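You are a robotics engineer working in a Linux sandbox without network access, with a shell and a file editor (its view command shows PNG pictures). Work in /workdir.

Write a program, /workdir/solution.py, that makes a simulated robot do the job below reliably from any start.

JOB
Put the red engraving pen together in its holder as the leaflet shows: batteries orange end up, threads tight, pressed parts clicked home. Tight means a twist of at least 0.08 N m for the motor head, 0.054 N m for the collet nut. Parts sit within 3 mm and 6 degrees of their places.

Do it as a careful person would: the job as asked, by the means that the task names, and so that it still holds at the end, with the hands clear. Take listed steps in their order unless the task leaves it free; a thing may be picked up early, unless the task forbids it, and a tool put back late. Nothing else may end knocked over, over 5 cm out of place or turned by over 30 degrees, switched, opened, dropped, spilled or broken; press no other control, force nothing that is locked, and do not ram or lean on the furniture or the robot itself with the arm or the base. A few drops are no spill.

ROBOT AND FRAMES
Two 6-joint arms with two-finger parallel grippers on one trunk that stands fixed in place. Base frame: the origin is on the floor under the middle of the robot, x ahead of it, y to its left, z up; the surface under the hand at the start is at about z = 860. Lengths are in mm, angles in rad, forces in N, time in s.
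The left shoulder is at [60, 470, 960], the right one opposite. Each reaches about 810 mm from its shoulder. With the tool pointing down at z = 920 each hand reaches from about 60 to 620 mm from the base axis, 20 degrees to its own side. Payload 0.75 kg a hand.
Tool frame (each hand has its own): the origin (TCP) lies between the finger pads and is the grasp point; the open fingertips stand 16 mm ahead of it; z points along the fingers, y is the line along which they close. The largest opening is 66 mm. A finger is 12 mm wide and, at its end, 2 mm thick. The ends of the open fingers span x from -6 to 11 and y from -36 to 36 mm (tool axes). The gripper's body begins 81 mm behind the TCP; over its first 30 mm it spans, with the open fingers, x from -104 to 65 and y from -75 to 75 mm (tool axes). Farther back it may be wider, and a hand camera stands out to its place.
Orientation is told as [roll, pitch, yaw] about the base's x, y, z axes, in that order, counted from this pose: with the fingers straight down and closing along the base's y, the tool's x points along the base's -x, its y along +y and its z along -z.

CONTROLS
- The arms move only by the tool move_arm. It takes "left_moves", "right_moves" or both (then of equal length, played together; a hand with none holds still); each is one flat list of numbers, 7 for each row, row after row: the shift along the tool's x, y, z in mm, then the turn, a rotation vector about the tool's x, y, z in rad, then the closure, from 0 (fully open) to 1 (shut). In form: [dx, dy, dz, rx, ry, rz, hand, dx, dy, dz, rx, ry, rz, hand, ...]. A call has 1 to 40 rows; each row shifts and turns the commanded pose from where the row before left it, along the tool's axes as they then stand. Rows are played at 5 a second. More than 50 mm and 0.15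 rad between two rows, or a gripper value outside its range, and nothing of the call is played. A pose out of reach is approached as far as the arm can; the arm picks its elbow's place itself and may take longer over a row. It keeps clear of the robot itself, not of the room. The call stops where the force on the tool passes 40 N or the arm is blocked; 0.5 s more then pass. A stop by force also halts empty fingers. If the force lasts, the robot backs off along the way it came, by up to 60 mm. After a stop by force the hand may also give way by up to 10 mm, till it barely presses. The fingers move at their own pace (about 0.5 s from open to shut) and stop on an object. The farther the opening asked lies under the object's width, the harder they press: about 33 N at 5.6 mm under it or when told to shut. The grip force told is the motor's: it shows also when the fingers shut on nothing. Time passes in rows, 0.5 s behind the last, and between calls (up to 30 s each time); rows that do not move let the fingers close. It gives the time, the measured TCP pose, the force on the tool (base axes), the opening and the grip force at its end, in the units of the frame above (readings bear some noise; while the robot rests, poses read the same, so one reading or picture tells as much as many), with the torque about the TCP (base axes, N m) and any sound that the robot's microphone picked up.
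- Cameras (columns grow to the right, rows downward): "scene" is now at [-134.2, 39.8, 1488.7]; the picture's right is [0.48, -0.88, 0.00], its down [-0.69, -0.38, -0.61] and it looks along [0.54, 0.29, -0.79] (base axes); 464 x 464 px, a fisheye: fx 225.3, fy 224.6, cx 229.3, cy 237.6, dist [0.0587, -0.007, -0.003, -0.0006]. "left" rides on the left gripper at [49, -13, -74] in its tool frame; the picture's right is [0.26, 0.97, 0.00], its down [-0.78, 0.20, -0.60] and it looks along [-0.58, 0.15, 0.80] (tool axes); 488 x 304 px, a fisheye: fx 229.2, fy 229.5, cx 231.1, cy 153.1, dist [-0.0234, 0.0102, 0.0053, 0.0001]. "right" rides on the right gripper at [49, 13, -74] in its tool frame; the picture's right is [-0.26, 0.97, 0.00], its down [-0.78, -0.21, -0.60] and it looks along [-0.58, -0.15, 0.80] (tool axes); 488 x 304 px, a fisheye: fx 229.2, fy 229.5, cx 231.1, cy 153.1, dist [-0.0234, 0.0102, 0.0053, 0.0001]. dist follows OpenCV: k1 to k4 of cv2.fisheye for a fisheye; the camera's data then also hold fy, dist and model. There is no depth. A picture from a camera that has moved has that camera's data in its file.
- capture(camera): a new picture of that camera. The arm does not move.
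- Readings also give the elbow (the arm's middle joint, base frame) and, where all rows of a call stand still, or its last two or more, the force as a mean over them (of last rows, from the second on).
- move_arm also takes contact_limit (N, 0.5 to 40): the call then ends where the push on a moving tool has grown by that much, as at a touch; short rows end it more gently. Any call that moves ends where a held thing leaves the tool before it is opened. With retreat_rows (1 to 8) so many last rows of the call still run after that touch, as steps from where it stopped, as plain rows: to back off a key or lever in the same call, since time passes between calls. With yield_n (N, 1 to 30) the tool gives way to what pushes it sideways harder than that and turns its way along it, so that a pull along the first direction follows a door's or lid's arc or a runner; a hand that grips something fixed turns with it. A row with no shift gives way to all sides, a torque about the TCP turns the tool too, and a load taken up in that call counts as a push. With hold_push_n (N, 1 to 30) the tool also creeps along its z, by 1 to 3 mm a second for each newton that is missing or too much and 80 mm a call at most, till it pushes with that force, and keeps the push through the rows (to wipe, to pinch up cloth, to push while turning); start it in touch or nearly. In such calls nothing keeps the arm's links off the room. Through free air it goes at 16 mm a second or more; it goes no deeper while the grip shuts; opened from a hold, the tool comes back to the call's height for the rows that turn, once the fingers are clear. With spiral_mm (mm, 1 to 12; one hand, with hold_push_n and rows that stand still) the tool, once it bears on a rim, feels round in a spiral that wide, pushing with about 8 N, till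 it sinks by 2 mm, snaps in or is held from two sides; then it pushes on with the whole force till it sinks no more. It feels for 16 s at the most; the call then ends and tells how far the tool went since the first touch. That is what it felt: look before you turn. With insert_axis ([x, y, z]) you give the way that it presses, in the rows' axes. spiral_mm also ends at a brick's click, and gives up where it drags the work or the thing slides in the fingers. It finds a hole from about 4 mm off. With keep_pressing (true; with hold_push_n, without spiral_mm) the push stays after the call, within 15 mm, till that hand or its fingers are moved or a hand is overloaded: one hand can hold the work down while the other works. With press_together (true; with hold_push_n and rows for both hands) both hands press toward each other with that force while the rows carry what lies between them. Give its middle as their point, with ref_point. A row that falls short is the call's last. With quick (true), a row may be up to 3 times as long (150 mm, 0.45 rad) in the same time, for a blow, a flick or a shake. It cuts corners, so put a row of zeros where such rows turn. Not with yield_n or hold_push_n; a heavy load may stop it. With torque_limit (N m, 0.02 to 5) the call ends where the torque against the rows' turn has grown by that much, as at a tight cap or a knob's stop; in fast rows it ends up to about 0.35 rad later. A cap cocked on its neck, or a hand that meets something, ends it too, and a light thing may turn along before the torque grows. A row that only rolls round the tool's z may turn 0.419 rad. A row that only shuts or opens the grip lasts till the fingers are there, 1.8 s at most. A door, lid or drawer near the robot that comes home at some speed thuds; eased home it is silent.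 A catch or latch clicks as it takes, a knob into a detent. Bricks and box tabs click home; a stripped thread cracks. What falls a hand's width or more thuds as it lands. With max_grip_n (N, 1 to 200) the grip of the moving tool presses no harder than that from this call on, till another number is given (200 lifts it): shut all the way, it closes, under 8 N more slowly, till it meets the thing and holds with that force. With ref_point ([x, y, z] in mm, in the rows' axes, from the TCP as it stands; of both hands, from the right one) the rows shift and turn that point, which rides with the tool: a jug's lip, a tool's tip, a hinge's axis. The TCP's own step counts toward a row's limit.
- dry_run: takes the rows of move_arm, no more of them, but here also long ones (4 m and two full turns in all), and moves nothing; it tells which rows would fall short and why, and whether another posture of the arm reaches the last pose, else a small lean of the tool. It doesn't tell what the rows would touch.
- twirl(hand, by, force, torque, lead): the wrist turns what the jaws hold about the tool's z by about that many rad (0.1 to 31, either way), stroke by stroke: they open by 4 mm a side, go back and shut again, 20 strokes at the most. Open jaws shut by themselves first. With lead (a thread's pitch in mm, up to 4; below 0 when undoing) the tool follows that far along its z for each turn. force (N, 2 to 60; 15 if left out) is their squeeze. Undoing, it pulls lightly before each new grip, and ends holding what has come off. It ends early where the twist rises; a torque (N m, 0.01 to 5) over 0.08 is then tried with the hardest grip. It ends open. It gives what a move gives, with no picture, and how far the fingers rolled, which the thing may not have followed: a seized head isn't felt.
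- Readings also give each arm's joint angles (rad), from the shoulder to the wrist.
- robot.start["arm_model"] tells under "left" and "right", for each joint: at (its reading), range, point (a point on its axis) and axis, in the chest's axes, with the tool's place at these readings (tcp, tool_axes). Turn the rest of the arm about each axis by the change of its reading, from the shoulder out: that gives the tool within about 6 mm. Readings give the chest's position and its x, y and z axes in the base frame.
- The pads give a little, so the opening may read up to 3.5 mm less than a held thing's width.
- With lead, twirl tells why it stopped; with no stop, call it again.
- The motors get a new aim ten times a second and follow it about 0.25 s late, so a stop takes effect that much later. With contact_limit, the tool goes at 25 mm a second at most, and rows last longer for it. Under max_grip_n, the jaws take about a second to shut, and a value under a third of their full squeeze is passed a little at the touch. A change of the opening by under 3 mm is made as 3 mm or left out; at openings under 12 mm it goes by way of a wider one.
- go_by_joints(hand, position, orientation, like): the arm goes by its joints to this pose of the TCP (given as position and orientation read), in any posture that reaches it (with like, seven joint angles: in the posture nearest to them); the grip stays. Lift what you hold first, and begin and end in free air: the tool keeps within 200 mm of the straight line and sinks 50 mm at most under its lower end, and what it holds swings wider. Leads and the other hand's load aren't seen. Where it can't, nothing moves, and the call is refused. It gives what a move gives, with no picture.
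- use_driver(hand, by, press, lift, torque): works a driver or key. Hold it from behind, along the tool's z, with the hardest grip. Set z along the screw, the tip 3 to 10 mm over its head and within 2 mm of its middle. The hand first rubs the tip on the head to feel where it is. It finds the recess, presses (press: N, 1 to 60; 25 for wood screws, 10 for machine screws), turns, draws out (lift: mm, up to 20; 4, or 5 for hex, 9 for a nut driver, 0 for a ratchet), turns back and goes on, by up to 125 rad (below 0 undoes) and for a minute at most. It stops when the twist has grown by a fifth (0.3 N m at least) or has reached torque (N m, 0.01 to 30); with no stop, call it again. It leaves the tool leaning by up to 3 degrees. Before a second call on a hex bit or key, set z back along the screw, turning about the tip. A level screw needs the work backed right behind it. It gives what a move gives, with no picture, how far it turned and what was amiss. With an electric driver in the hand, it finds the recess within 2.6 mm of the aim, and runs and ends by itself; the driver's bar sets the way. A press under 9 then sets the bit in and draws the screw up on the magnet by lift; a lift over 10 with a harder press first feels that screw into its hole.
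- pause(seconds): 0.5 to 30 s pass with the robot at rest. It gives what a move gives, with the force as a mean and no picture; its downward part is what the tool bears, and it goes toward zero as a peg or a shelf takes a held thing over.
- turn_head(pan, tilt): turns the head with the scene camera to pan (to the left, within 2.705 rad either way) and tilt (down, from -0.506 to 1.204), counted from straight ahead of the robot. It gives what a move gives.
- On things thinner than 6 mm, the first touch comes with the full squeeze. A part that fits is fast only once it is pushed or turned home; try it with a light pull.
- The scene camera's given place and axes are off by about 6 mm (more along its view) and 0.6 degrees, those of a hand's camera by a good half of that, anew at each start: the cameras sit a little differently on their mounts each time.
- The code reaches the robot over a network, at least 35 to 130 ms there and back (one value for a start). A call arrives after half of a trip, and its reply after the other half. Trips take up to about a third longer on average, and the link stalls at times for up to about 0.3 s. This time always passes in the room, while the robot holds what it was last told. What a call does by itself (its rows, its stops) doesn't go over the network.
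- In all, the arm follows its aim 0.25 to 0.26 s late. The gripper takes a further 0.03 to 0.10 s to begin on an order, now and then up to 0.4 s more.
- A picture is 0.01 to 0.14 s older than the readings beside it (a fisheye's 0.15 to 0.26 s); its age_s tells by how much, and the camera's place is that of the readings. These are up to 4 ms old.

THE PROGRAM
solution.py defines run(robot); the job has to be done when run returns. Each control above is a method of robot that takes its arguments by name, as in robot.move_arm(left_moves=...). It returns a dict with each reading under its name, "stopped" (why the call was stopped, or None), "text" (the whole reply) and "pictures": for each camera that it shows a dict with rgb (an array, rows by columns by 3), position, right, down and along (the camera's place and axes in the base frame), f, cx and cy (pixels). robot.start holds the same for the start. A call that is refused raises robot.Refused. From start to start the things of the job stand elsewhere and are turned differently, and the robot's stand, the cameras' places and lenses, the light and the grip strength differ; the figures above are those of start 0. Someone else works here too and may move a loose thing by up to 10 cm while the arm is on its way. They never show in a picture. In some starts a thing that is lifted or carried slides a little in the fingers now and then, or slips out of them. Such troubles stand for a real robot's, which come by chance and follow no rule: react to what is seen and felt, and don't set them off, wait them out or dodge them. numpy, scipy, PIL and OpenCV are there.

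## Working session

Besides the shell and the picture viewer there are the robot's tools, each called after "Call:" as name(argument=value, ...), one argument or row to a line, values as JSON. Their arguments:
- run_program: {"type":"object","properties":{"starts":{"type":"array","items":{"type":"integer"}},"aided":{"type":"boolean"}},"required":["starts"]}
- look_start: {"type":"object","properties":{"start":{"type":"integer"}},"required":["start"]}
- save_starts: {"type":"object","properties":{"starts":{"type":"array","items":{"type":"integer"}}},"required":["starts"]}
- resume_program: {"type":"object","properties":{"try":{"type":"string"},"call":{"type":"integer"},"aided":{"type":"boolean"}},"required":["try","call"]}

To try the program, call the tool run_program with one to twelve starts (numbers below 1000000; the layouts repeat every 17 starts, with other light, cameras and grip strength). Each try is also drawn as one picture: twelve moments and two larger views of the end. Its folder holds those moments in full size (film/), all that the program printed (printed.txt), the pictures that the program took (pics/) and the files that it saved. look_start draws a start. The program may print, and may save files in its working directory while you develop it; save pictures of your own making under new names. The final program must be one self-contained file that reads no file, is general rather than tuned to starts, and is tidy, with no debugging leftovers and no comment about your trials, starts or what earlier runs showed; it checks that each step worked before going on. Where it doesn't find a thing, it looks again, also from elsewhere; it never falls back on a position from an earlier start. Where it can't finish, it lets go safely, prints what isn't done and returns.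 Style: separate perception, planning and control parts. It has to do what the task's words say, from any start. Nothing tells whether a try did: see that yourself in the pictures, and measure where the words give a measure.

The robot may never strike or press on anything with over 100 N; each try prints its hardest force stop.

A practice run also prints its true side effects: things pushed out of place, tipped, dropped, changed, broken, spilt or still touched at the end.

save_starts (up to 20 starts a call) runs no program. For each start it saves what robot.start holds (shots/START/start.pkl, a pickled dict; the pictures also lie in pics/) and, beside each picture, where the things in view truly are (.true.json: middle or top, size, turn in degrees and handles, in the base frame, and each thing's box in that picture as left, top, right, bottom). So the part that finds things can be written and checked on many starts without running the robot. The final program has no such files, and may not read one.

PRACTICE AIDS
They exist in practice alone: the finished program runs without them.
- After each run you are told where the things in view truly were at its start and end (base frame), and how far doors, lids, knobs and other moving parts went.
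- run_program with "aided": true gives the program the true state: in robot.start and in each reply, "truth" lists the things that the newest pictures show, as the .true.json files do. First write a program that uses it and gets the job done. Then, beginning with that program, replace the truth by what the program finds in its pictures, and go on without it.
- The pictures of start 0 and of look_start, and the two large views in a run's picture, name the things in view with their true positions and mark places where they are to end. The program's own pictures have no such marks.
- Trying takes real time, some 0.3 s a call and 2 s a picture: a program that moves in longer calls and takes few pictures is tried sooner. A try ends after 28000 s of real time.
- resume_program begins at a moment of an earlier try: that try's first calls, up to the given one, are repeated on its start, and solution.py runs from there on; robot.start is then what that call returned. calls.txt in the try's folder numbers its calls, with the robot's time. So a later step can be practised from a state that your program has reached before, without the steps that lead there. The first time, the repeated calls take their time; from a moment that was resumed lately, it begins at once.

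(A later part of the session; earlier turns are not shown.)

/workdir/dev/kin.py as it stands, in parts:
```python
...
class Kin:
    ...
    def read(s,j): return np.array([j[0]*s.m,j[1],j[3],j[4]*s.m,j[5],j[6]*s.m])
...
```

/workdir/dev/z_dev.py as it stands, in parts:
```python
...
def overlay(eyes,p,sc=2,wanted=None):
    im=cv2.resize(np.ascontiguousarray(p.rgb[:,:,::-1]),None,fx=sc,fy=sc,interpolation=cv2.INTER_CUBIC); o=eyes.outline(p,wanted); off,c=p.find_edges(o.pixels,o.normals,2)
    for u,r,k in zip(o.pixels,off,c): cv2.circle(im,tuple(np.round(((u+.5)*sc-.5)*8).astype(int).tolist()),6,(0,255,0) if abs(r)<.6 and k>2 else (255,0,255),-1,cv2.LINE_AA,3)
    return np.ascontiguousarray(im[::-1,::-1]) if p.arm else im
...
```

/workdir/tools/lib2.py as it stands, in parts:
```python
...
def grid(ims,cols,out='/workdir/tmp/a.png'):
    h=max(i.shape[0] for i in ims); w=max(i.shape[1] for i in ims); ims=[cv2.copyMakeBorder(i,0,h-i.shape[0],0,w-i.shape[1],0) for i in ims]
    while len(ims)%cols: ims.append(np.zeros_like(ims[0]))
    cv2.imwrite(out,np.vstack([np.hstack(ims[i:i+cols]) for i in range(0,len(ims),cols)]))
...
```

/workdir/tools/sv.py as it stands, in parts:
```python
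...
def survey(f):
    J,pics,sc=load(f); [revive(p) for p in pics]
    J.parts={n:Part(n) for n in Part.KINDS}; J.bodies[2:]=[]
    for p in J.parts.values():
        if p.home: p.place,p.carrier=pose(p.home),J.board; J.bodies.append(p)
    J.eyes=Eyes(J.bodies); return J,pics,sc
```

```bash
cd /workdir && cat dev/f_job.py dev/z_dev.py dev/xc.py dev/x30.py; ls old/x; cat old/x/x23.py old/x/x27.py
```

```text
# ======================================================================================================
# The job
# ======================================================================================================

class Job:
    def __init__(self, robot):
        self.rig = Rig(robot)
        self.arms = self.rig.arms
        self.board = Body('board', BOARD)
        self.holder = Body('holder', HOLDER, pose(HOLDER_AT), self.board)
        self.leaflet, self.backdrop = Body('leaflet', LEAFLET), Body('things behind the board', BACKDROP)
        self.parts = {name: Part(name) for name in Part.KINDS}
        self.bodies, self.obstacles = [self.board, self.holder], [self.leaflet, self.backdrop]
        for part in self.parts.values():
            if part.home:
                part.place, part.carrier = pose(part.home), self.board
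                self.bodies.append(part)
        self.eyes, self.planner = Eyes(self.bodies), Planner(self.bodies, self.obstacles, self.arms)

    def travel(self, arm, goal):
        for q in self.planner.route(arm, goal):
            arm.travel_to(q)

    def park(self, arm):
        self.travel(arm, self.planner.parking(arm))

    def find_workplace(self):
        data = self.rig.robot.start['pictures']['scene']
        picture = Picture(data, camera_pose(data), np.eye(4), spread(.01, .001))
        print(find_board(picture, self.board, self.holder), find_leaflet(picture, self.leaflet))
        self.backdrop.place = pose(self.board.place[:3, 3])
        return picture

    def calibrate(self, arm):
        target = self.holder.point(20)
        toward, pictures = heading(target - arm.linkage.shoulder), []
        for i, (turn, tilts, distances) in enumerate([(0, 15, 260), (-35, 35, 220), (35, 25, 220)]):
            q = self.planner.viewpoint(arm, target, toward + turn * DEG, tilts, distances)
            self.travel(arm, q)
            picture = arm.picture()
            if i == 0:
                arm.mount, found = locate_camera_on_hand([picture], arm.given_mount)
                print('mount', twist_between(arm.given_mount, arm.mount), found)
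            b = picture.base
            score, cov = self.eyes.aim_camera(picture, 54 if i == 0 else 18, (-6, -3, 0, 3, 6) if i == 0 else (-2, 0, 2), 2)
            arm.learn(cov)
            print('cal', REC.n, arm.side, '%.2f' % score, twist_between(b, picture.base) * [1, 1, 1, 57, 57, 57])
            pictures.append(picture)
        return pictures

# ---- development harness (not part of the final program) ----
import pickle, time, traceback, io, os, sys
np.set_printoptions(precision=2,suppress=True,linewidth=200)
class Rec:
    def __init__(s,r): s.r=r; s.start=r.start; s.Refused=r.Refused; s.n=0; s.log=[]; s.clock=r.start.get('clock',0); s.truth=r.start.get('truth')
    def __getattr__(s,name):
        f=getattr(s.r,name)
        def g(**kw):
            s.n+=1
            try: d=f(**kw)
            except s.Refused as e: print('REFUSED',s.n,name,e); s.n-=1; raise
            s.clock=d.get('clock',s.clock); s.truth=d.get('truth',s.truth); s.log.append((s.n,name,kw,{k:v for k,v in d.items() if k!='pictures'}))
            snd=[l for l in d.get('text','').split('\n') if l and not l.startswith(('left','right','clock','chest','head pan','picture','truth'))]
            if snd and name!='capture': print('  [%d %s]'%(s.n,name),' | '.join(snd)[:300])
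            return d
        return g
REC=None
class Pk(pickle.Pickler):
    def persistent_id(s,o):
        if o is REC: return 'robot'
        if isinstance(o,type) and globals().get(o.__name__) is o and o.__module__==Rec.__module__: return o.__name__
        if isinstance(o,dict) and o and all(isinstance(k,float) for k in o): return 'empty'
        if isinstance(o,np.ndarray) and o.dtype==np.float32 and o.ndim==3: return 'none'
class Up(pickle.Unpickler):
    def persistent_load(s,k): return REC if k=='robot' else {} if k=='empty' else None if k=='none' else globals()[k]
def dump(o,f): 
    with open(f,'wb') as h: Pk(h).dump(o)
def load(f): return Up(open(f,'rb')).load()
def revive(p): p.__dict__.setdefault('blockers',()); p.image=cv2.GaussianBlur(p.rgb.astype('f4'),(0,0),.7); return p
def ckpt(job,tag):
    dump((job,REC.n),'ck_%s.pkl'%tag); print('== checkpoint',tag,'call',REC.n,'t=%.0f real %.0f'%(REC.clock,time.time()-T0))
def restore(path):
    job,REC.n=load(path); return job
def overlay(eyes,p,sc=2,wanted=None):
    im=cv2.resize(np.ascontiguousarray(p.rgb[:,:,::-1]),None,fx=sc,fy=sc,interpolation=cv2.INTER_CUBIC); o=eyes.outline(p,wanted); off,c=p.find_edges(o.pixels,o.normals,2)
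    for u,r,k in zip(o.pixels,off,c): cv2.circle(im,tuple(np.round(((u+.5)*sc-.5)*8).astype(int).tolist()),6,(0,255,0) if abs(r)<.6 and k>2 else (255,0,255),-1,cv2.LINE_AA,3)
    return np.ascontiguousarray(im[::-1,::-1]) if p.arm else im
def snap(eyes,pics,tag=''):
    dump((eyes.bodies,None,pics),'v%04d_%s.pkl'%(REC.n,tag.replace(' ','_')))
def run(robot):
    global REC,T0
    REC=Rec(robot); T0=time.time()
    try: main(REC)
    except Exception: traceback.print_exc(file=sys.stdout)
    finally:
        pickle.dump(REC.log,open('log.pkl','wb')); print('calls',REC.n,'real %.0f'%(time.time()-T0)); print(' '*3000)
def truth(*names):
    for t in REC.truth or []:
        if any(n in t['name'] for n in names): print('   TRUE',t['name'],t['centre'],'yaw',t['yaw'],'tilt',t['tilt'],t['foot_top_z'])
def resume(robot,path):
    J=restore('/workdir/runs/'+path)
    for a in J.arms: a.note(robot.start)
    return J
Part.wide=property(lambda s:2*np.abs(s.skin[:,0]).max())
def doubt(J,b,k=1):
    if b is J.holder: return spread((.6,.6,.03),(.03,.03,.8))*k*k
    if isinstance(b.carrier,Arm): return spread_about(inverse(b.place)@pose(GRIP_POINT),(.7,.3,.7),(.7,3,.7))*k*k
    if b.carrier is J.holder: return spread_about(pose(UP*15),(.15,.15,.1),(.8,.8,.8))*k*k
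    if b.carrier is J.board or b.carrier is None: return spread((.6,.6,.1),(.5,.5,2))*k*k
    return spread((.2,.2,2),(.5,.5,.1))*k*k
def look(J,arms,bodies,tag='',k=1,span=8):
    J.rig.call('pause', seconds=.5); t0=time.process_time()
    pictures=[a.picture() for a in arms]; loose=[(b,doubt(J,b,k)) for b in bodies]
    before=[p.base for p in pictures],[b.pose for b in bodies]
    priors={p:p.base for p in pictures}; priors.update({b:b.place for b in bodies})
    for p in pictures: J.eyes.aim_camera(p,span,(-1,0,1),1)
    for b,c in loose: J.eyes.search(pictures,b,c)
    cov=J.eyes.fit(pictures,loose,Eyes.NEAR,priors)
    for a,p in zip(arms,pictures): a.learn(cov[p])
    D=np.array([1,1,1,57,57,57])
    print(' look',REC.n,tag,'cpu %.1f'%(time.process_time()-t0),*['%s %s %.2f'%(p.arm.side[0],twist_between(b,p.base)*D,J.eyes.score([p],None)[0]) for b,p in zip(before[0],pictures)])
    for T,b in zip(before[1],bodies):
        print('     ',b.name,b.pose[:3,3],'axis',b.pose[:2,2]/DEG,'yaw %.1f'%(heading(b.pose[:,0])/DEG),'moved',twist_between(T,b.pose)*D,*['%.2f/%.0f'%J.eyes.score([p],[b]) for p in pictures])
    snap(J.eyes,pictures,tag); return pictures
def pick(J,a,part,h,az,tilt,opening,force,lift=50,log=0):
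    R=leaning(az*DEG,tilt*DEG); g=lambda d=0:shifted(hand_at(part.point(h),R),UP*d); top=max(part.length-h,0)+8
    print('pick',part.name,'clearance',J.planner.clearance(a,J.planner.posture(a,g()),opening,[part]),'slack',a.linkage.slack(g()))
    J.travel(a,J.planner.posture(a,g(top+25))); a.set_width(opening)
    a.glide(g(top)); print('  glide miss',a.miss(g(top),GRIP_POINT))
    look(J,[a],[part],'pre')
    n=REC.n; a.glide(g(4)); a.align(g(4),GRIP_POINT,.7,min(5,(opening-part.wide)/2-1.5),log=log); a.sink(g(),GRIP_POINT,log=log); print('  lowered',REC.n-n,a.miss(g(),GRIP_POINT))
    a.set_width(0,force); print('  grip',a.width,a.miss(g(),GRIP_POINT))
    look(J,[a],[part],'shut'); part.put(part.pose,a); T=a.pose
    a.follow([shifted(T,UP*d) for d in (2,4,7,10,13,16,20,25,30,38,lift)]); print('  lift miss',a.miss(shifted(T,UP*lift),GRIP_POINT))
def observe(J,a,tgt,az,tilts=(45,35,55),d=(160,190)):
    q=J.planner.viewpoint(a,tgt,(az+np.array([0,15,-15,30,-30]))*DEG,tilts,d,lambda x:abs(x-az*DEG),sights=np.array([tgt])); J.travel(a,q)
def seat(a,part,base,z,az=None):
    """tool pose that puts the part's foot at height z on base's axis"""
    F=base.pose@pose(UP*z); T=F@inverse(part.place)
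    if az is not None: T=F@pose(R=rot_z(az*DEG-heading(T[:3,2])))@inverse(part.place)
    return T
def peck(J,a,part,base,z,others,az=None,within=.35,depth=5,tries=6,log=1):
    foot=lambda:part.place[:3,3]; g=lambda d:seat(a,part,base,z+d,az)
    a.glide(g(8)); print('  glide miss',a.miss(g(8),foot()))
    for i in range(tries):
        look(J,J.arms,others+[part],'hover')
        a.align(g(3),foot(),within,log=log)
        left=a.sink(g(-depth),foot(),log=log)
        print('  peck',i,'left',left)
        if left<depth-2.5: return True
        look(J,J.arms,others+[part],'rim'); print('   rim miss',a.miss(g(0),foot()))
        a.glide(g(8)); print('  glide miss',a.miss(g(8),foot()))
def lower(J,a,part,base,z,az=None,log=1):
    return a.sink(seat(a,part,base,z,az),part.place[:3,3],pace=5,stall=8,log=log)
def release(J,a,part,base,width,up=40):
    a.relax(); a.set_width(width); part.put(part.pose,base); T=a.pose
    a.glide(shifted(T,UP*up)); print('  retreat miss',a.miss(shifted(T,UP*up),GRIP_POINT))
def orbit(a,T,centre,a0,a1,dz0=0,dz1=0,step=6,**kw):
    n=int(abs(a1-a0)/step)+1; h0=heading(T[:3,2])
    ps=[nudged(T,np.r_[0,0,dz0+(dz1-dz0)*(i+1)/n,0,0,(a0+(a1-a0)*(i+1)/n)*DEG-h0],centre) for i in range(n)]
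    a.follow(ps,**kw); return a.miss(ps[-1],GRIP_POINT)
def tr(*names):
    print('   TRUE',*['%s %s y%d t%d z%s;'%(t['name'][:9],t['centre'][:2],t['yaw'],t['tilt'],t['foot_top_z']) for t in REC.truth or [] if any(n in t['name'] for n in names)])
def lying(centre,head,length):
    a=np.array([np.cos(head*DEG),np.sin(head*DEG),0]); return pose(np.array(centre)-a*length/2,np.c_[-UP,np.cross(a,-UP),a])
def doubt2(b):
    Rw=b.pose[:3,:3].T
    return spread_about(pose(UP*b.length/2,Rw),(2,2,1),(2,2,8))
_doubt=doubt
def doubt(J,b,k=1): return doubt2(b)*k*k if b.carrier is None else _doubt(J,b,k)
def take(J,a,part,grip,opening,force,top=25,lift=50,log=0,within=.7):
    g=lambda d=0:shifted(part.pose@grip,UP*d)
    print('take',part.name,a.side,'clearance',J.planner.clearance(a,J.planner.posture(a,g()),opening,[part]),'slack',a.linkage.slack(g()),'tool z',g()[:3,2])
    J.travel(a,J.planner.posture(a,g(top+25))); a.set_width(opening)
    if part.carrier is None: look(J,[a],[part],'far')
    a.glide(g(top)); look(J,[a],[part],'pre')
    n=REC.n; a.glide(g(4)); a.align(g(4),GRIP_POINT,within,min(5,(opening-part.wide)/2-1.5),log=log); a.sink(g(),GRIP_POINT,log=log); print('  lowered',REC.n-n,a.miss(g(),GRIP_POINT))
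    if force is None: return
    a.set_width(0,force); print('  grip',a.width,a.miss(g(),GRIP_POINT)); lift_up(J,a,part,lift)
def lift_up(J,a,part,lift=50):
    look(J,[a],[part],'shut'); part.put(part.pose,a); T=a.pose
    a.follow([shifted(T,UP*d) for d in (2,4,7,10,13,16,20,25,30,38,lift)]); print('  lift miss',a.miss(shifted(T,UP*lift),GRIP_POINT))
def gf(a): return REC.log[-1][3][a.side+'_grip_force']
def park(J,a): J.travel(a,J.planner.parking(a))
def push(J,a,part,base,z,az,forces):
    foot=part.place[:3,3]; T=seat(a,part,base,z,az)
    for f in forces:
        left=-a.miss(T,foot)[2]
        a.press(shifted(T,UP*max(left-2,0)),f); print('  push',f,a.miss(T,foot),twist_between(a.pose,T)[3:]/DEG,a.force,a.width)
def squash(s,a):
    y=inverse(s.pose)[:3,:3]@a.pose[:3,1]; s.place=s.place@pose(R=rot_z(heading(y)-np.pi/2)); s.shapes=[Squashed(Part.KINDS[s.name][2][0],min(1,(a.width+.6)/25.8))]
def main(robot):
    J=Job(robot); L,R=J.arms; P=J.planner
    sc=J.find_workplace(); print(J.board.place[:3,3],J.leaflet.place[:3,3])
    J.park(R); pics=J.calibrate(L); J.park(L); pics+=J.calibrate(R)
    for a in (R,L):
        tgt=apply(J.board.pose,(0,-160,15)); toward=heading(tgt-a.linkage.shoulder)
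        for turn,tilt,d in ((0,5,240),(-35,30,210)):
            q=P.viewpoint(a,tgt,toward+turn*DEG,tilt,d)
            J.travel(a,q); p=a.picture(); b=p.base; score,cov=J.eyes.aim_camera(p,16,(-2,0,2),1); a.learn(cov); pics.append(p)
            print('view',REC.n,a.side,'%.2f'%score,twist_between(b,p.base)*[1,1,1,57,57,57])
        if a is R: J.park(R)
    dump((J,pics,sc),'survey.pkl'); print('clock',REC.clock)
x1.py
x10.py
x11.py
x12.py
x13.py
x14.py
x15.py
x16.py
x17.py
x18.py
x19.py
x2.py
x20.py
x21.py
x22.py
x23.py
x24.py
x25.py
x26.py
x27.py
x3.py
x4.py
x5.py
x6.py
x7.py
x8.py
x9.py
def main(robot):
    J=resume(robot,'034_start13/ck_on.pkl'); L,R=J.arms; P=J.planner; a=L
    b=J.parts['barrel']; H=J.holder; m=J.parts['motor head']; u=J.parts['burr']; n=J.parts['collet nut']
    a.relax(); a.set_width(26); n.put(n.pose,m); n.place=pose(UP*56)
    R.swing_to(P.viewpoint(R,m.point(50),np.array([75,85,65])*DEG,(55,45,65),(200,220),other=False))
    look(J,[L,R],[H,b,n],'free'); tr('nut','holder','barrel')
    A,B=-15,-115; az=-61; bias=np.zeros(3)
    for k in range(1,14):
        c=n.point(8); T=hand_at(c,leaning(az*DEG,45*DEG))
        if k==1: print('clear',[(round(P.clearance(a,q,26,[n])),round(q[4],2)) for z in (A,-65,B) for q in [P.posture(a,hand_at(c,leaning(z*DEG,45*DEG)))]])
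        e=orbit(a,shifted(T,bias),c+bias,az,A,step=7)-bias; print('back',e,'bias',bias)
        a.set_width(0,20); print(' grip',a.width,gf(a),a.miss(hand_at(c,leaning(A*DEG,45*DEG)),GRIP_POINT))
        e2=orbit(a,shifted(T,bias),c+bias,A,B,-.5,-.5,step=7,still=3)-bias; print('  turn',e2,a.force,a.torque)
        bias=bias+(e+e2)/2*.5*np.array([1,1,0]); az=B
        a.set_width(26)
        look(J,[R],[b,n],'free'); tr('nut','holder','barrel','motor'); print('   nut z',n.place[2,3]); n.place=pose(UP*n.place[2,3])
        ckpt(J,'s%d'%k)
        if abs(heading(H.pose[:,0]))>8*DEG: break
def main(robot):
    J=resume(robot,'038_start13/ck_at.pkl'); L,R=J.arms; P=J.planner; a=R; az=45
    b=J.parts['barrel']; H=J.holder; m=J.parts['motor head']; u=J.parts['burr']; n=J.parts['collet nut']; c=J.parts['cap']
    a.set_width(0,200); print(a.width); lift_up(J,a,c,60)
    J.travel(a,P.posture(a,seat(a,c,m,94+25,az)))
    look(J,[L,R],[b,c],'hover'); tr('cap'); ckpt(J,'held')
    if not peck(J,a,c,m,72,[b],az,within=.6,depth=8,tries=2): ckpt(J,'rim'); return
    look(J,[L,R],[b,c],'in'); tr('cap')
    a.glide(seat(a,c,m,58,az),3); look(J,[L,R],[b,c],'in'); tr('cap'); ckpt(J,'on')
    push(J,a,c,m,50,az,(0,2,4,8,12,16,20,24))
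    look(J,[L,R],[b,c],'pushed'); tr('cap')
    release(J,a,c,m,42,50)
    look(J,[L,R],[H,b,c],'free'); tr('cap','holder','ring'); ckpt(J,'cap')
```

```bash
cd /workdir; ls tools; cat tools/sv.py tools/truth17.py; cat tmp/t5.py; cat pr
```

```text
ba.py
cq.py
crop.py
em.py
fing.py
fing2.py
jan.py
jan2.py
lg.py
lib.py
lib2.py
mont.py
ov1.py
ov2.py
rect.py
side.py
starts.py
stiff.py
sv.py
truth17.py
v.py
exec(open('/workdir/tools/lib2.py').read()); exec(open('/workdir/tools/truth17.py').read())
def survey(f):
    J,pics,sc=load(f); [revive(p) for p in pics]
    J.parts={n:Part(n) for n in Part.KINDS}; J.bodies[2:]=[]
    for p in J.parts.values():
        if p.home: p.place,p.carrier=pose(p.home),J.board; J.bodies.append(p)
    J.eyes=Eyes(J.bodies); return J,pics,sc
# layout: sleeve (x,y,z,yaw,lying), cap (x,y,z,yaw), board, leaflet (x,y,yaw)
import json,glob
LAY={}
for s in list(range(17))+list(range(20,60)):
    for c in ('scene','left','right'):
        for t in json.load(open(f'/workdir/shots/{s}/pics/000_{c}.true.json'))['things']:
            for key,n in (('sleeve','rubber grip'),('cap','clear guard'),('board','pen parts board'),('leaflet','engraving pen leaflet')):
                if t['name'].startswith(n): LAY.setdefault(s%17,{})[key]=(np.array(t['centre']),t['yaw']+90,t['tilt'])
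def surveys():
    out={}
    for f in sorted(glob.glob('/workdir/runs/04[034]_*/survey.pkl')): out[int(f.split('start')[1].split('/')[0])%17]=f
    return dict(sorted(out.items()))
def true_pose(k,name,J):
    c,yaw,tilt=LAY[k][name]; L={'sleeve':28,'cap':46}[name]; c=c-LAY[k]['board'][0]*[1,1,0]-[0,0,860]
    if tilt<45: T=pose(c-UP*L/2)
    else:
        R=rot_z(yaw*DEG)@rot_y(tilt*DEG); T=pose(c-R[:,2]*L/2,R)
    return J.board.pose@T
exec(open('/workdir/tools/sv.py').read())
R={}
for k,f in surveys().items():
    if k%2!=int(sys.argv[1]): continue
    J,pics,sc=survey(f); F=Finder(J.eyes,J.board); pics=[p for p in pics if J.eyes.score([p],None)[0]>.35]
    for name in ('sleeve','cap'):
        t0=time.time(); b=J.parts[name]; J.bodies.append(b)
        s=F.find(pics,b,level_grid(J.board.point(0),170,260,2.5)); T=true_pose(k,name,J)
        print(' ',k,name,'%.1fs'%(time.time()-t0),b.point(b.length/2)-apply(T,UP*b.length/2),'tilt %.0f head %.0f'%(np.arccos(b.pose[2,2])/DEG,heading(b.pose[:3,2])/DEG),LAY[k][name][1:]); R[k,name]=b.pose
pickle.dump(R,open('tmp/found%s.pkl'%sys.argv[1],'wb'))
#!/bin/sh
cat /workdir/runs/$(printf %03d $1)_*/printed.txt | tr -s ' ' | cut -c1-${2:-200}
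```

```bash
cd /workdir && for i in 9 10 11 12 13 14 15 16 17 18 19 20 21 22 24 25 26; do echo "-- x$i"; grep -hE "resume|pick\(|take\(|peck\(|lower\(|release\(|push\(|observe\(|viewpoint|squash|set_width|glide" old/x/x$i.py | cut -c1-210; done
```

```text
-- x9
    J=resume(robot,'008_start13/ck_cal.pkl'); L,R=J.arms; P=J.planner; out=[]; rng=np.random.default_rng(0); j=0
-- x10
-- x11
    J=resume(robot,'008_start13/ck_cal.pkl'); L,R=J.arms; P=J.planner
    pick(J,L,b,55,-90,45,44,200,log=1)
    J.travel(L,P.posture(L,seat(L,b,H,42+30))); observe(J,R,H.point(50),15)
    if not peck(J,L,b,H,42,[H]): return
    print('left',lower(J,L,b,H,11))
    release(J,L,b,H,44,60)
-- x12
    J=resume(robot,'020_start13/ck_barrel.pkl'); L,R=J.arms; P=J.planner
    observe(J,R,b.point(100),20)
        pick(J,L,c,36,-55,45,26,15,log=1)
        if not peck(J,L,c,b,96,[b],-60,.5): return
        print('left',lower(J,L,c,b,96-27,-60))
        release(J,L,c,b,26,40); J.bodies.remove(c)
    observe(J,L,b.point(110),-55)
    pick(J,R,m,32,45,45,40,200,log=1)
    if not peck(J,R,m,b,96,[b],50,.4): return
    print('left',lower(J,R,m,b,85,50))
-- x13
    J=resume(robot,'022_start13/ck_s0.pkl'); L,R=J.arms; P=J.planner
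    L.swing_to(P.viewpoint(L,m.point(0),np.array([-75,-85,-65])*DEG,(45,35),(220,240),other=False))
        R.set_width(0,12); print(' grip',R.width,R.miss(hand_at(c,leaning(100*DEG,45*DEG)),GRIP_POINT))
        R.set_width(32)
-- x14
    J=resume(robot,'023_start13/ck_s12.pkl'); L,R=J.arms; P=J.planner
        if force: R.set_width(0,force); print(' grip',R.width,REC.log[-1][3]['right_grip_force'],R.miss(hand_at(c,leaning(80*DEG,45*DEG)),GRIP_POINT))
        R.set_width(32)
-- x15
    J=resume(robot,'024_start13/ck_t20.pkl'); L,R=J.arms; P=J.planner
    R.set_width(40); R.glide(shifted(R.pose,UP*50-R.pose[:3,2]*20))
    take(J,a,s,grip,42,None); ckpt(J,'at')
        a.set_width(0,f); w=a.width; a.play([],3); print('force',f,w,a.width,gf(a)); look(J,[a],[],'f%d'%f); a.set_width(34,200)
        a.set_width(w); a.play([],3); print('width',w,a.width,gf(a)); look(J,[a],[],'w%d'%w); a.set_width(34)
-- x16
    rig=Rig.__new__(Rig); J=resume(robot,'024_start13/ck_t20.pkl'); L,R=J.arms
-- x17
    J=resume(robot,'027_start13/ck_at.pkl'); L,R=J.arms; P=J.planner; a=R; az=60
    a.set_width(0,1); squash(s,a); print(a.width); lift_up(J,a,s,60)
    observe(J,L,m.point(50),-45,(55,45,65)); print(a.width)
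    a.glide(seat(a,s,m,66+5,az)); look(J,[L,R],[b,s],'hover')
    if not peck(J,a,s,m,43,[b],az,tries=1): ckpt(J,'rim'); return
    print('left',lower(J,a,s,m,15,az))
-- x18
    J=resume(robot,'028_start13/ck_on.pkl'); L,R=J.arms; P=J.planner; a=R; az=60; REC.n-=1
    L.set_width(66); s.shapes=Part.KINDS['sleeve'][2]
    a.set_width(0,200); print(a.width)
    push(J,a,s,m,15,az,(4,8,12,16,20,25,30))
    release(J,a,s,m,42,50)
-- x19
    J=resume(robot,'028_start13/ck_on.pkl'); L,R=J.arms; P=J.planner; a=R; az=60; REC.n-=1
    L.set_width(66); s.shapes=Part.KINDS['sleeve'][2]
    release(J,a,s,m,42,55); s.place=pose(UP*16); R.set_width(66)
    observe(J,R,m.point(55),30,(55,45,65))
    pick(J,L,r,6.2,-66,45,40,200,log=1); truth('ring')
    if not peck(J,L,r,m,66,[b],-61,tries=4): ckpt(J,'rim'); return
    print('left',lower(J,L,r,m,43,-61))
    push(J,L,r,m,43,-61,(4,8,12,16,20))
    release(J,L,r,m,42,50)
-- x20
    J=resume(robot,'030_start13/ck_ring.pkl'); L,R=J.arms; P=J.planner
    L.set_width(66)
    observe(J,L,m.point(66),-30,(55,45,65))
    pick(J,R,u,27,toward,45,20,200,log=1); truth('burr')
    R.glide(seat(R,u,m,66+8,58))
-- x21
    J=resume(robot,'031_start13/ck_held.pkl'); L,R=J.arms; P=J.planner; a=R
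-- x22
    J=resume(robot,'031_start13/ck_held.pkl'); L,R=J.arms; P=J.planner; a=R
    if not peck(J,a,u,m,66,[b],58,tries=4): ckpt(J,'rim'); return
    print('left',lower(J,a,u,m,45,58))
    release(J,a,u,m,20,45); R.set_width(66)
    observe(J,R,m.point(70),45,(55,45,65),(190,220))
    pick(J,L,n,8,-63,45,30,200,log=1); tr('nut')
    if not peck(J,L,n,m,91,[b],-61,tries=4): ckpt(J,'rim'); return
    print('left',lower(J,L,n,m,69,-61))
    print('left',lower(J,L,n,m,53,-61))
-- x24
    J=resume(robot,'035_start13/ck_s9.pkl'); L,R=J.arms; P=J.planner; a=L
        a.set_width(0,17); print(' grip',a.width,gf(a))
            a.aim=a.leading(a.q,0); a.set_width(26); a.swing_to(a.q)
        a.set_width(26); REC.capture(camera='right'); tr('nut','holder','barrel','motor')
-- x25
    J=resume(robot,'023_start13/ck_s12.pkl'); L,R=J.arms; P=J.planner
        if force: R.set_width(0,force); print(' grip',R.width,gf(R))
        R.set_width(32)
-- x26
    J=resume(robot,'036_start13/ck_nut.pkl'); L,R=J.arms; P=J.planner
    L.swing_to(L.q); L.glide(shifted(L.pose,UP*50)); L.set_width(66); n.place=pose(UP*53.6)
    observe(J,o,m.point(80),-45 if o is L else 45,(55,45,65),(190,220))
    take(J,a,c,grip,40,None,log=1); ckpt(J,'at')
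        a.set_width(0,f); print(f,a.width,gf(a)); look(J,[a],[c],'shut%d'%f); tr('cap')
```

```bash
cd /workdir && cat tools/lib2.py | head -40; ./pr 39 220 | head -70
```

```text
import sys,pickle,json,glob,time,os
for f in ('a_geom','b_model','c_see','d_plan','e_ctrl','f_job','z_dev'):
    if os.path.exists(f'/workdir/dev/{f}.py'): exec(compile(open(f'/workdir/dev/{f}.py').read(),f,'exec'))
def grid(ims,cols,out='/workdir/tmp/a.png'):
    h=max(i.shape[0] for i in ims); w=max(i.shape[1] for i in ims); ims=[cv2.copyMakeBorder(i,0,h-i.shape[0],0,w-i.shape[1],0) for i in ims]
    while len(ims)%cols: ims.append(np.zeros_like(ims[0]))
    cv2.imwrite(out,np.vstack([np.hstack(ims[i:i+cols]) for i in range(0,len(ims),cols)]))
def rundir(n): return glob.glob('/workdir/runs/%03d_*'%int(n))[0]
def view(run,call):
    f=glob.glob(rundir(run)+'/v%04d_*.pkl'%int(call))[-1]; b,a,p=load(f); return Eyes(b),[revive(x) for x in p],f.split('/')[-1][:-4]
COL=[(200,0,0),(0,0,220),(0,150,0),(0,140,255),(160,0,160),(120,120,0),(0,0,0)]
def plot(curves,title='',w=310,h=300):
    im=np.full((h,w,3),255,'u1'); X=np.concatenate([c[0] for c in curves]); Y=np.concatenate([c[1] for c in curves])
    x0,x1,y0,y1=X.min(),X.max()+1e-9,Y.min(),Y.max()+1e-9
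    fx=lambda x:(30+(x-x0)/(x1-x0)*(w-38)); fy=lambda y:(h-18-(y-y0)/(y1-y0)*(h-36))
    for lo,hi,ax in ((x0,x1,0),(y0,y1,1)):
        st=10**np.floor(np.log10((hi-lo)/2.5)); st*=1 if (hi-lo)/st<8 else 2 if (hi-lo)/st<16 else 5
        for v in np.arange(np.ceil(lo/st),hi/st)*st:
            if ax==0: cv2.line(im,(int(fx(v)),15),(int(fx(v)),h-15),(220,)*3); cv2.putText(im,'%g'%round(v,4),(int(fx(v))-8,h-3),0,.35,(0,0,0))
            else: cv2.line(im,(28,int(fy(v))),(w,int(fy(v))),(220,)*3); cv2.putText(im,'%g'%round(v,4),(0,int(fy(v))+3),0,.35,(0,0,0))
    for (x,y),c in zip(curves,COL):
        P=np.c_[fx(np.array(x)),fy(np.array(y))].round().astype(int); cv2.polylines(im,[P],False,c,1,cv2.LINE_AA)
        for p in P: cv2.circle(im,tuple(p.tolist()),2,c,-1)
    cv2.putText(im,title,(35,11),0,.4,(0,0,0)); return im
18.5
 look 702 shut cpu 0.2 r [ 0.05 0.06 -0.01 -0.06 -0.05 0.09] 0.45
 cap [ 302.15 -247.34 877.7 ] axis [45.69 34.56] yaw 37.6 moved [ 0.18 0.1 -0.15 0.58 -0.77 0.28] 0.44/42
 lift miss [0.57 0.84 0.29]
 look 707 hover cpu 0.3 l [-0.23 0.06 -0.75 0.24 0.05 0.13] 0.50 r [-0.12 -0.2 0.18 -0.14 0.12 -0.03] 0.27
 barrel [355.07 -60.04 881.06] axis [0.71 0.23] yaw -3.7 moved [-0.18 0.05 0. 0.63 0.42 -0.31] 0.71/27 0.00/0
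 cap [ 359.56 -55.14 1084.25] axis [-0.15 1.03] yaw 45.3 moved [ 1.14 0.65 -0.83 0.16 -0.72 -0. ] 0.54/37 0.25/42
 TRUE clear gua [358.0, -56.0] y-43 t1 z[1084.0, 1131.0];
== checkpoint held call 707 t=1002 real 12
 glide miss [ 1.66 -0.03 -4.53]
 look 711 hover cpu 0.4 l [-0.05 -0.05 0.08 0.02 -0. -0.01] 0.49 r [-0.78 -0.34 0.08 0.36 0.21 0.06] 0.45
 barrel [355.07 -60.06 881.06] axis [0.66 0.1 ] yaw -4.0 moved [-0. -0.02 -0. 0.13 -0.05 -0.28] 0.72/27 0.00/0
 cap [ 354.85 -58.91 1052.09] axis [ 0.68 -0.29] yaw 45.1 moved [-0.61 -0.02 0.37 0.22 0.26 0.06] 0.45/39 0.26/42
 align 711 [ 2.06 -0.88 -10.04] [-0.39 -0.02 -0.26]
 align 712 [ 2.74 1.05 -0.12] [ 0.16 -0.08 -0.53]
 align 713 [-2.37 -0.26 -3.12] [-0.52 0.48 0.57]
 align 714 [ 0.35 -0.74 -0.99] [-0.11 -0.13 0. ]
 sink 714 [ 0.22 -0.76 -11.99] [-1. -0.7 1.8]
 sink 715 [ 0.04 -0.26 -8.87] [-0.2 0.3 2.6]
 sink 716 [ 0.29 -0.19 -5.63] [-0.6 0.3 2.7]
 sink 717 [-0.14 -1.14 -3.28] [-0.5 0.6 3.3]
 sink 718 [ 0.11 -0.56 -1.57] [-0.8 0.6 3.6]
 sink 719 [ 0.09 -0.27 0.09] [-0.7 0.4 2.9]
 peck 0 left -0.08919257813022341
 look 722 in cpu 0.5 l [-0.19 -0.3 -0.04 0.04 -0.03 0.05] 0.47 r [ 0.72 0.74 -0.96 0.31 -0.19 0. ] 0.45
 barrel [355.15 -60.02 881.09] axis [ 0.39 -0.06] yaw -4.2 moved [ 0.09 0.04 0.03 0.16 -0.26 -0.22] 0.72/27 0.00/0
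 cap [ 357.15 -58.72 1031.35] axis [-0.98 -1.05] yaw 44.9 moved [ 0.57 0.63 -0.1 1.1 -1.59 -0.04] 0.34/37 0.29/38
 TRUE clear gua [356.0, -60.0] y-44 t1 z[1031.0, 1077.0];
 look 726 in cpu 0.5 l [-0.11 -0.04 -0.1 -0.02 -0.03 0.03] 0.49 r [ 0.43 -0.26 -0.27 0.28 0.09 0.02] 0.44
 barrel [355.32 -59.9 881.12] axis [-0.12 -0.53] yaw -4.4 moved [ 0.16 0.12 0.03 0.47 -0.5 -0.18] 0.73/27 0.00/0
 cap [ 354.51 -61.27 1026.77] axis [2.27 0.5 ] yaw 44.7 moved [-0.74 -0.92 -0.44 -0.94 2.07 0.05] 0.44/36 0.25/40
 TRUE clear gua [355.0, -61.0] y-44 t2 z[1027.0, 1074.0];
== checkpoint on call 726 t=1022 real 36
 push 0 [-1.75 0.82 -7.16] [-0.08 0.03 0.11] [1.8 3. 1. ] 18.5
 push 2 [ 0.16 0.3 -5.82] [-0.26 0.08 0.14] [-0.3 1.3 1.4] 18.5
 push 4 [-0.06 0.68 -3.34] [-0.12 0.07 0.23] [1. 0.7 4.2] 18.5
 push 8 [-0.16 0.09 -2.99] [-0.15 0.29 0.08] [-0.6 1.6 7.9] 18.5
 [731 move_arm] heard: snap
 push 12 [-0.84 0.19 -2. ] [-0.25 0.38 -0.08] [ 0.4 1.4 12.8] 18.5
 push 16 [-0.64 0.91 -1.91] [-0.13 0.23 0.14] [ 1.8 -0.2 15.3] 18.5
 push 20 [-0.7 0.54 -1.79] [-0.2 0.27 -0.01] [-0.5 0.7 19.9] 18.5
 push 24 [-0.08 1.23 -0.7 ] [-0.08 0.13 0.09] [-0.3 0.8 19. ] 18.5
 look 737 pushed cpu 0.5 l [0.15 0.07 0.19 0.03 0.02 0.03] 0.52 r [-0.61 0.26 0.54 0.33 -0.34 -0.02] 0.47
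 barrel [355.27 -59.99 881.08] axis [-0.2 -0.59] yaw -4.5 moved [-0.05 -0.09 -0.04 0.05 -0.08 -0.08] 0.74/27 0.00/0
 cap [ 355.11 -61.69 1019.99] axis [-0.39 -0.44] yaw 44.5 moved [-0.37 0.25 1.85 -0.1 -0.19 -0.01] 0.47/36 0.26/38
 TRUE clear gua [354.0, -62.0] y-44 t1 z[1020.0, 1066.0];
 retreat miss [ 0.95 -0.44 1.29]
 look 743 free cpu 0.6 l [-0. -0.02 -0.07 0.03 -0. 0.01] 0.45 r [-0.6 -1.12 2. -0.26 -0.02 -0.01] 0.45
 holder [355.13 -59.73 868.96] axis [-0.02 0.02] yaw -0.3 moved [ 0.06 0.36 -0. -0. 0. 0.02] 0.59/34 0.00/0
 barrel [355.16 -59.71 881.06] axis [ 0.59 -0.05] yaw -4.5 moved [-0.12 0.28 -0.02 -0.53 0.79 -0.01] 0.73/27 0.00/0
 cap [ 356.63 -60.14 1020.2 ] axis [0.62 0.52] yaw 44.5 moved [ 1.92 1.91 -0.23 -0.91 1.14 -0.01] 0.35/48 0.34/31
 TRUE nose ring [356.0, -60.0] y-96 t0 z[1011.0, 1020.0]; clear gua [356.0, -60.0] y-43 t0 z[1020.0, 1066.0]; assembly [356.0, -60.0] y-91 t0 z[869.0, 911.0];
== checkpoint cap call 743 t=1041 real 63
calls 743 real 63
 
```

```bash
cd /workdir && for d in runs/04[34]_start2[35]; do echo $d; tr -s ' ' < $d/printed.txt | cut -c1-150; done
```

```text
runs/043_start23
0.4362871046510502 0.36951862184854595
[335.62 -70.82 860. ] [ 326.16 -519.76 860. ]
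mount [-4.74 2.11 4.58 -0. 0. -0. ] 0.953125
cal 4 left 0.23 [-5.57 -8.99 8.13 -0.79 -1.15 -4.35]
cal 6 left 0.48 [ 2.2 -5.38 -6.27 0.06 -1.13 1.28]
cal 8 left 0.22 [-0.67 -3.55 -0.34 1.13 0.65 -0.17]
mount [-4.23 -0.11 2.56 -0. -0. 0. ] 0.984375
cal 11 right 0.54 [ 1.52 -7.61 2.97 -0.88 -2.28 -0.72]
cal 13 right 0.55 [-4.31 1.78 -3.1 1.08 0.12 0.77]
cal 16 right 0.55 [-1.23 2.29 -1.41 -0.29 -0.41 -0.04]
view 19 right 0.48 [1.11 3.51 0.09 0.1 0.01 0.38]
view 21 right 0.54 [-0.77 -2.47 -0.26 -0.29 0.23 -0.37]
view 24 left 0.45 [ 7.93 -4.77 -7.3 0.08 0.07 0.64]
view 26 left 0.24 [-0.54 4.27 -2.6 0.54 -1.08 -1.38]
clock 39.1
calls 26 real 59
 
runs/043_start25
0.43514080215860507 0.4345964622716034
[426.01 -47.12 860. ] [ 446.72 -480.69 860. ]
mount [ 0.06 2.43 -3.66 -0. 0. 0. ] 0.953125
cal 3 left 0.24 [-4.11 1.32 -3.8 -0.65 -2.84 -0.06]
cal 6 left 0.51 [-7.66 1.93 7.92 0.41 -0.08 -1.02]
cal 9 left 0.25 [-5. 2.87 -2.86 -0.33 -0.03 -1.17]
mount [-6.12 -0.14 3.33 -0.01 -0. 0. ] 0.96875
cal 12 right 0.62 [-8.92 15.08 1.79 -0.17 -1.49 -0.96]
cal 14 right 0.59 [-0.09 2.44 -0.75 0.58 0.14 0.31]
cal 17 right 0.59 [ 0.33 3.32 -0.24 -0.24 -0.1 -0.07]
view 20 right 0.57 [ 0.46 2.39 1.17 0.24 -0.19 0.05]
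view 22 right 0.60 [-2.1 -1.39 -1.32 -0.41 0.24 -0.15]
view 25 left 0.37 [-4.18 4.12 4.47 -0.08 -0.6 1.68]
view 27 left 0.53 [-4.23 -5.64 0.46 0.53 -0.28 -0.64]
clock 38.7
calls 27 real 56
 
```

```bash
cd /workdir && cat > tmp/t7.py <<'E'
exec(open('/workdir/tools/sv.py').read())
ims=[]
for f in ('runs/043_start23/survey.pkl','runs/043_start25/survey.pkl'):
    J,pics,sc=survey(f)
    for i in (0,1): ims.append(overlay(J.eyes,pics[i],2)[60:540,120:860])
grid(ims,2)
E
python tmp/t7.py
```

```text
(no output)
```

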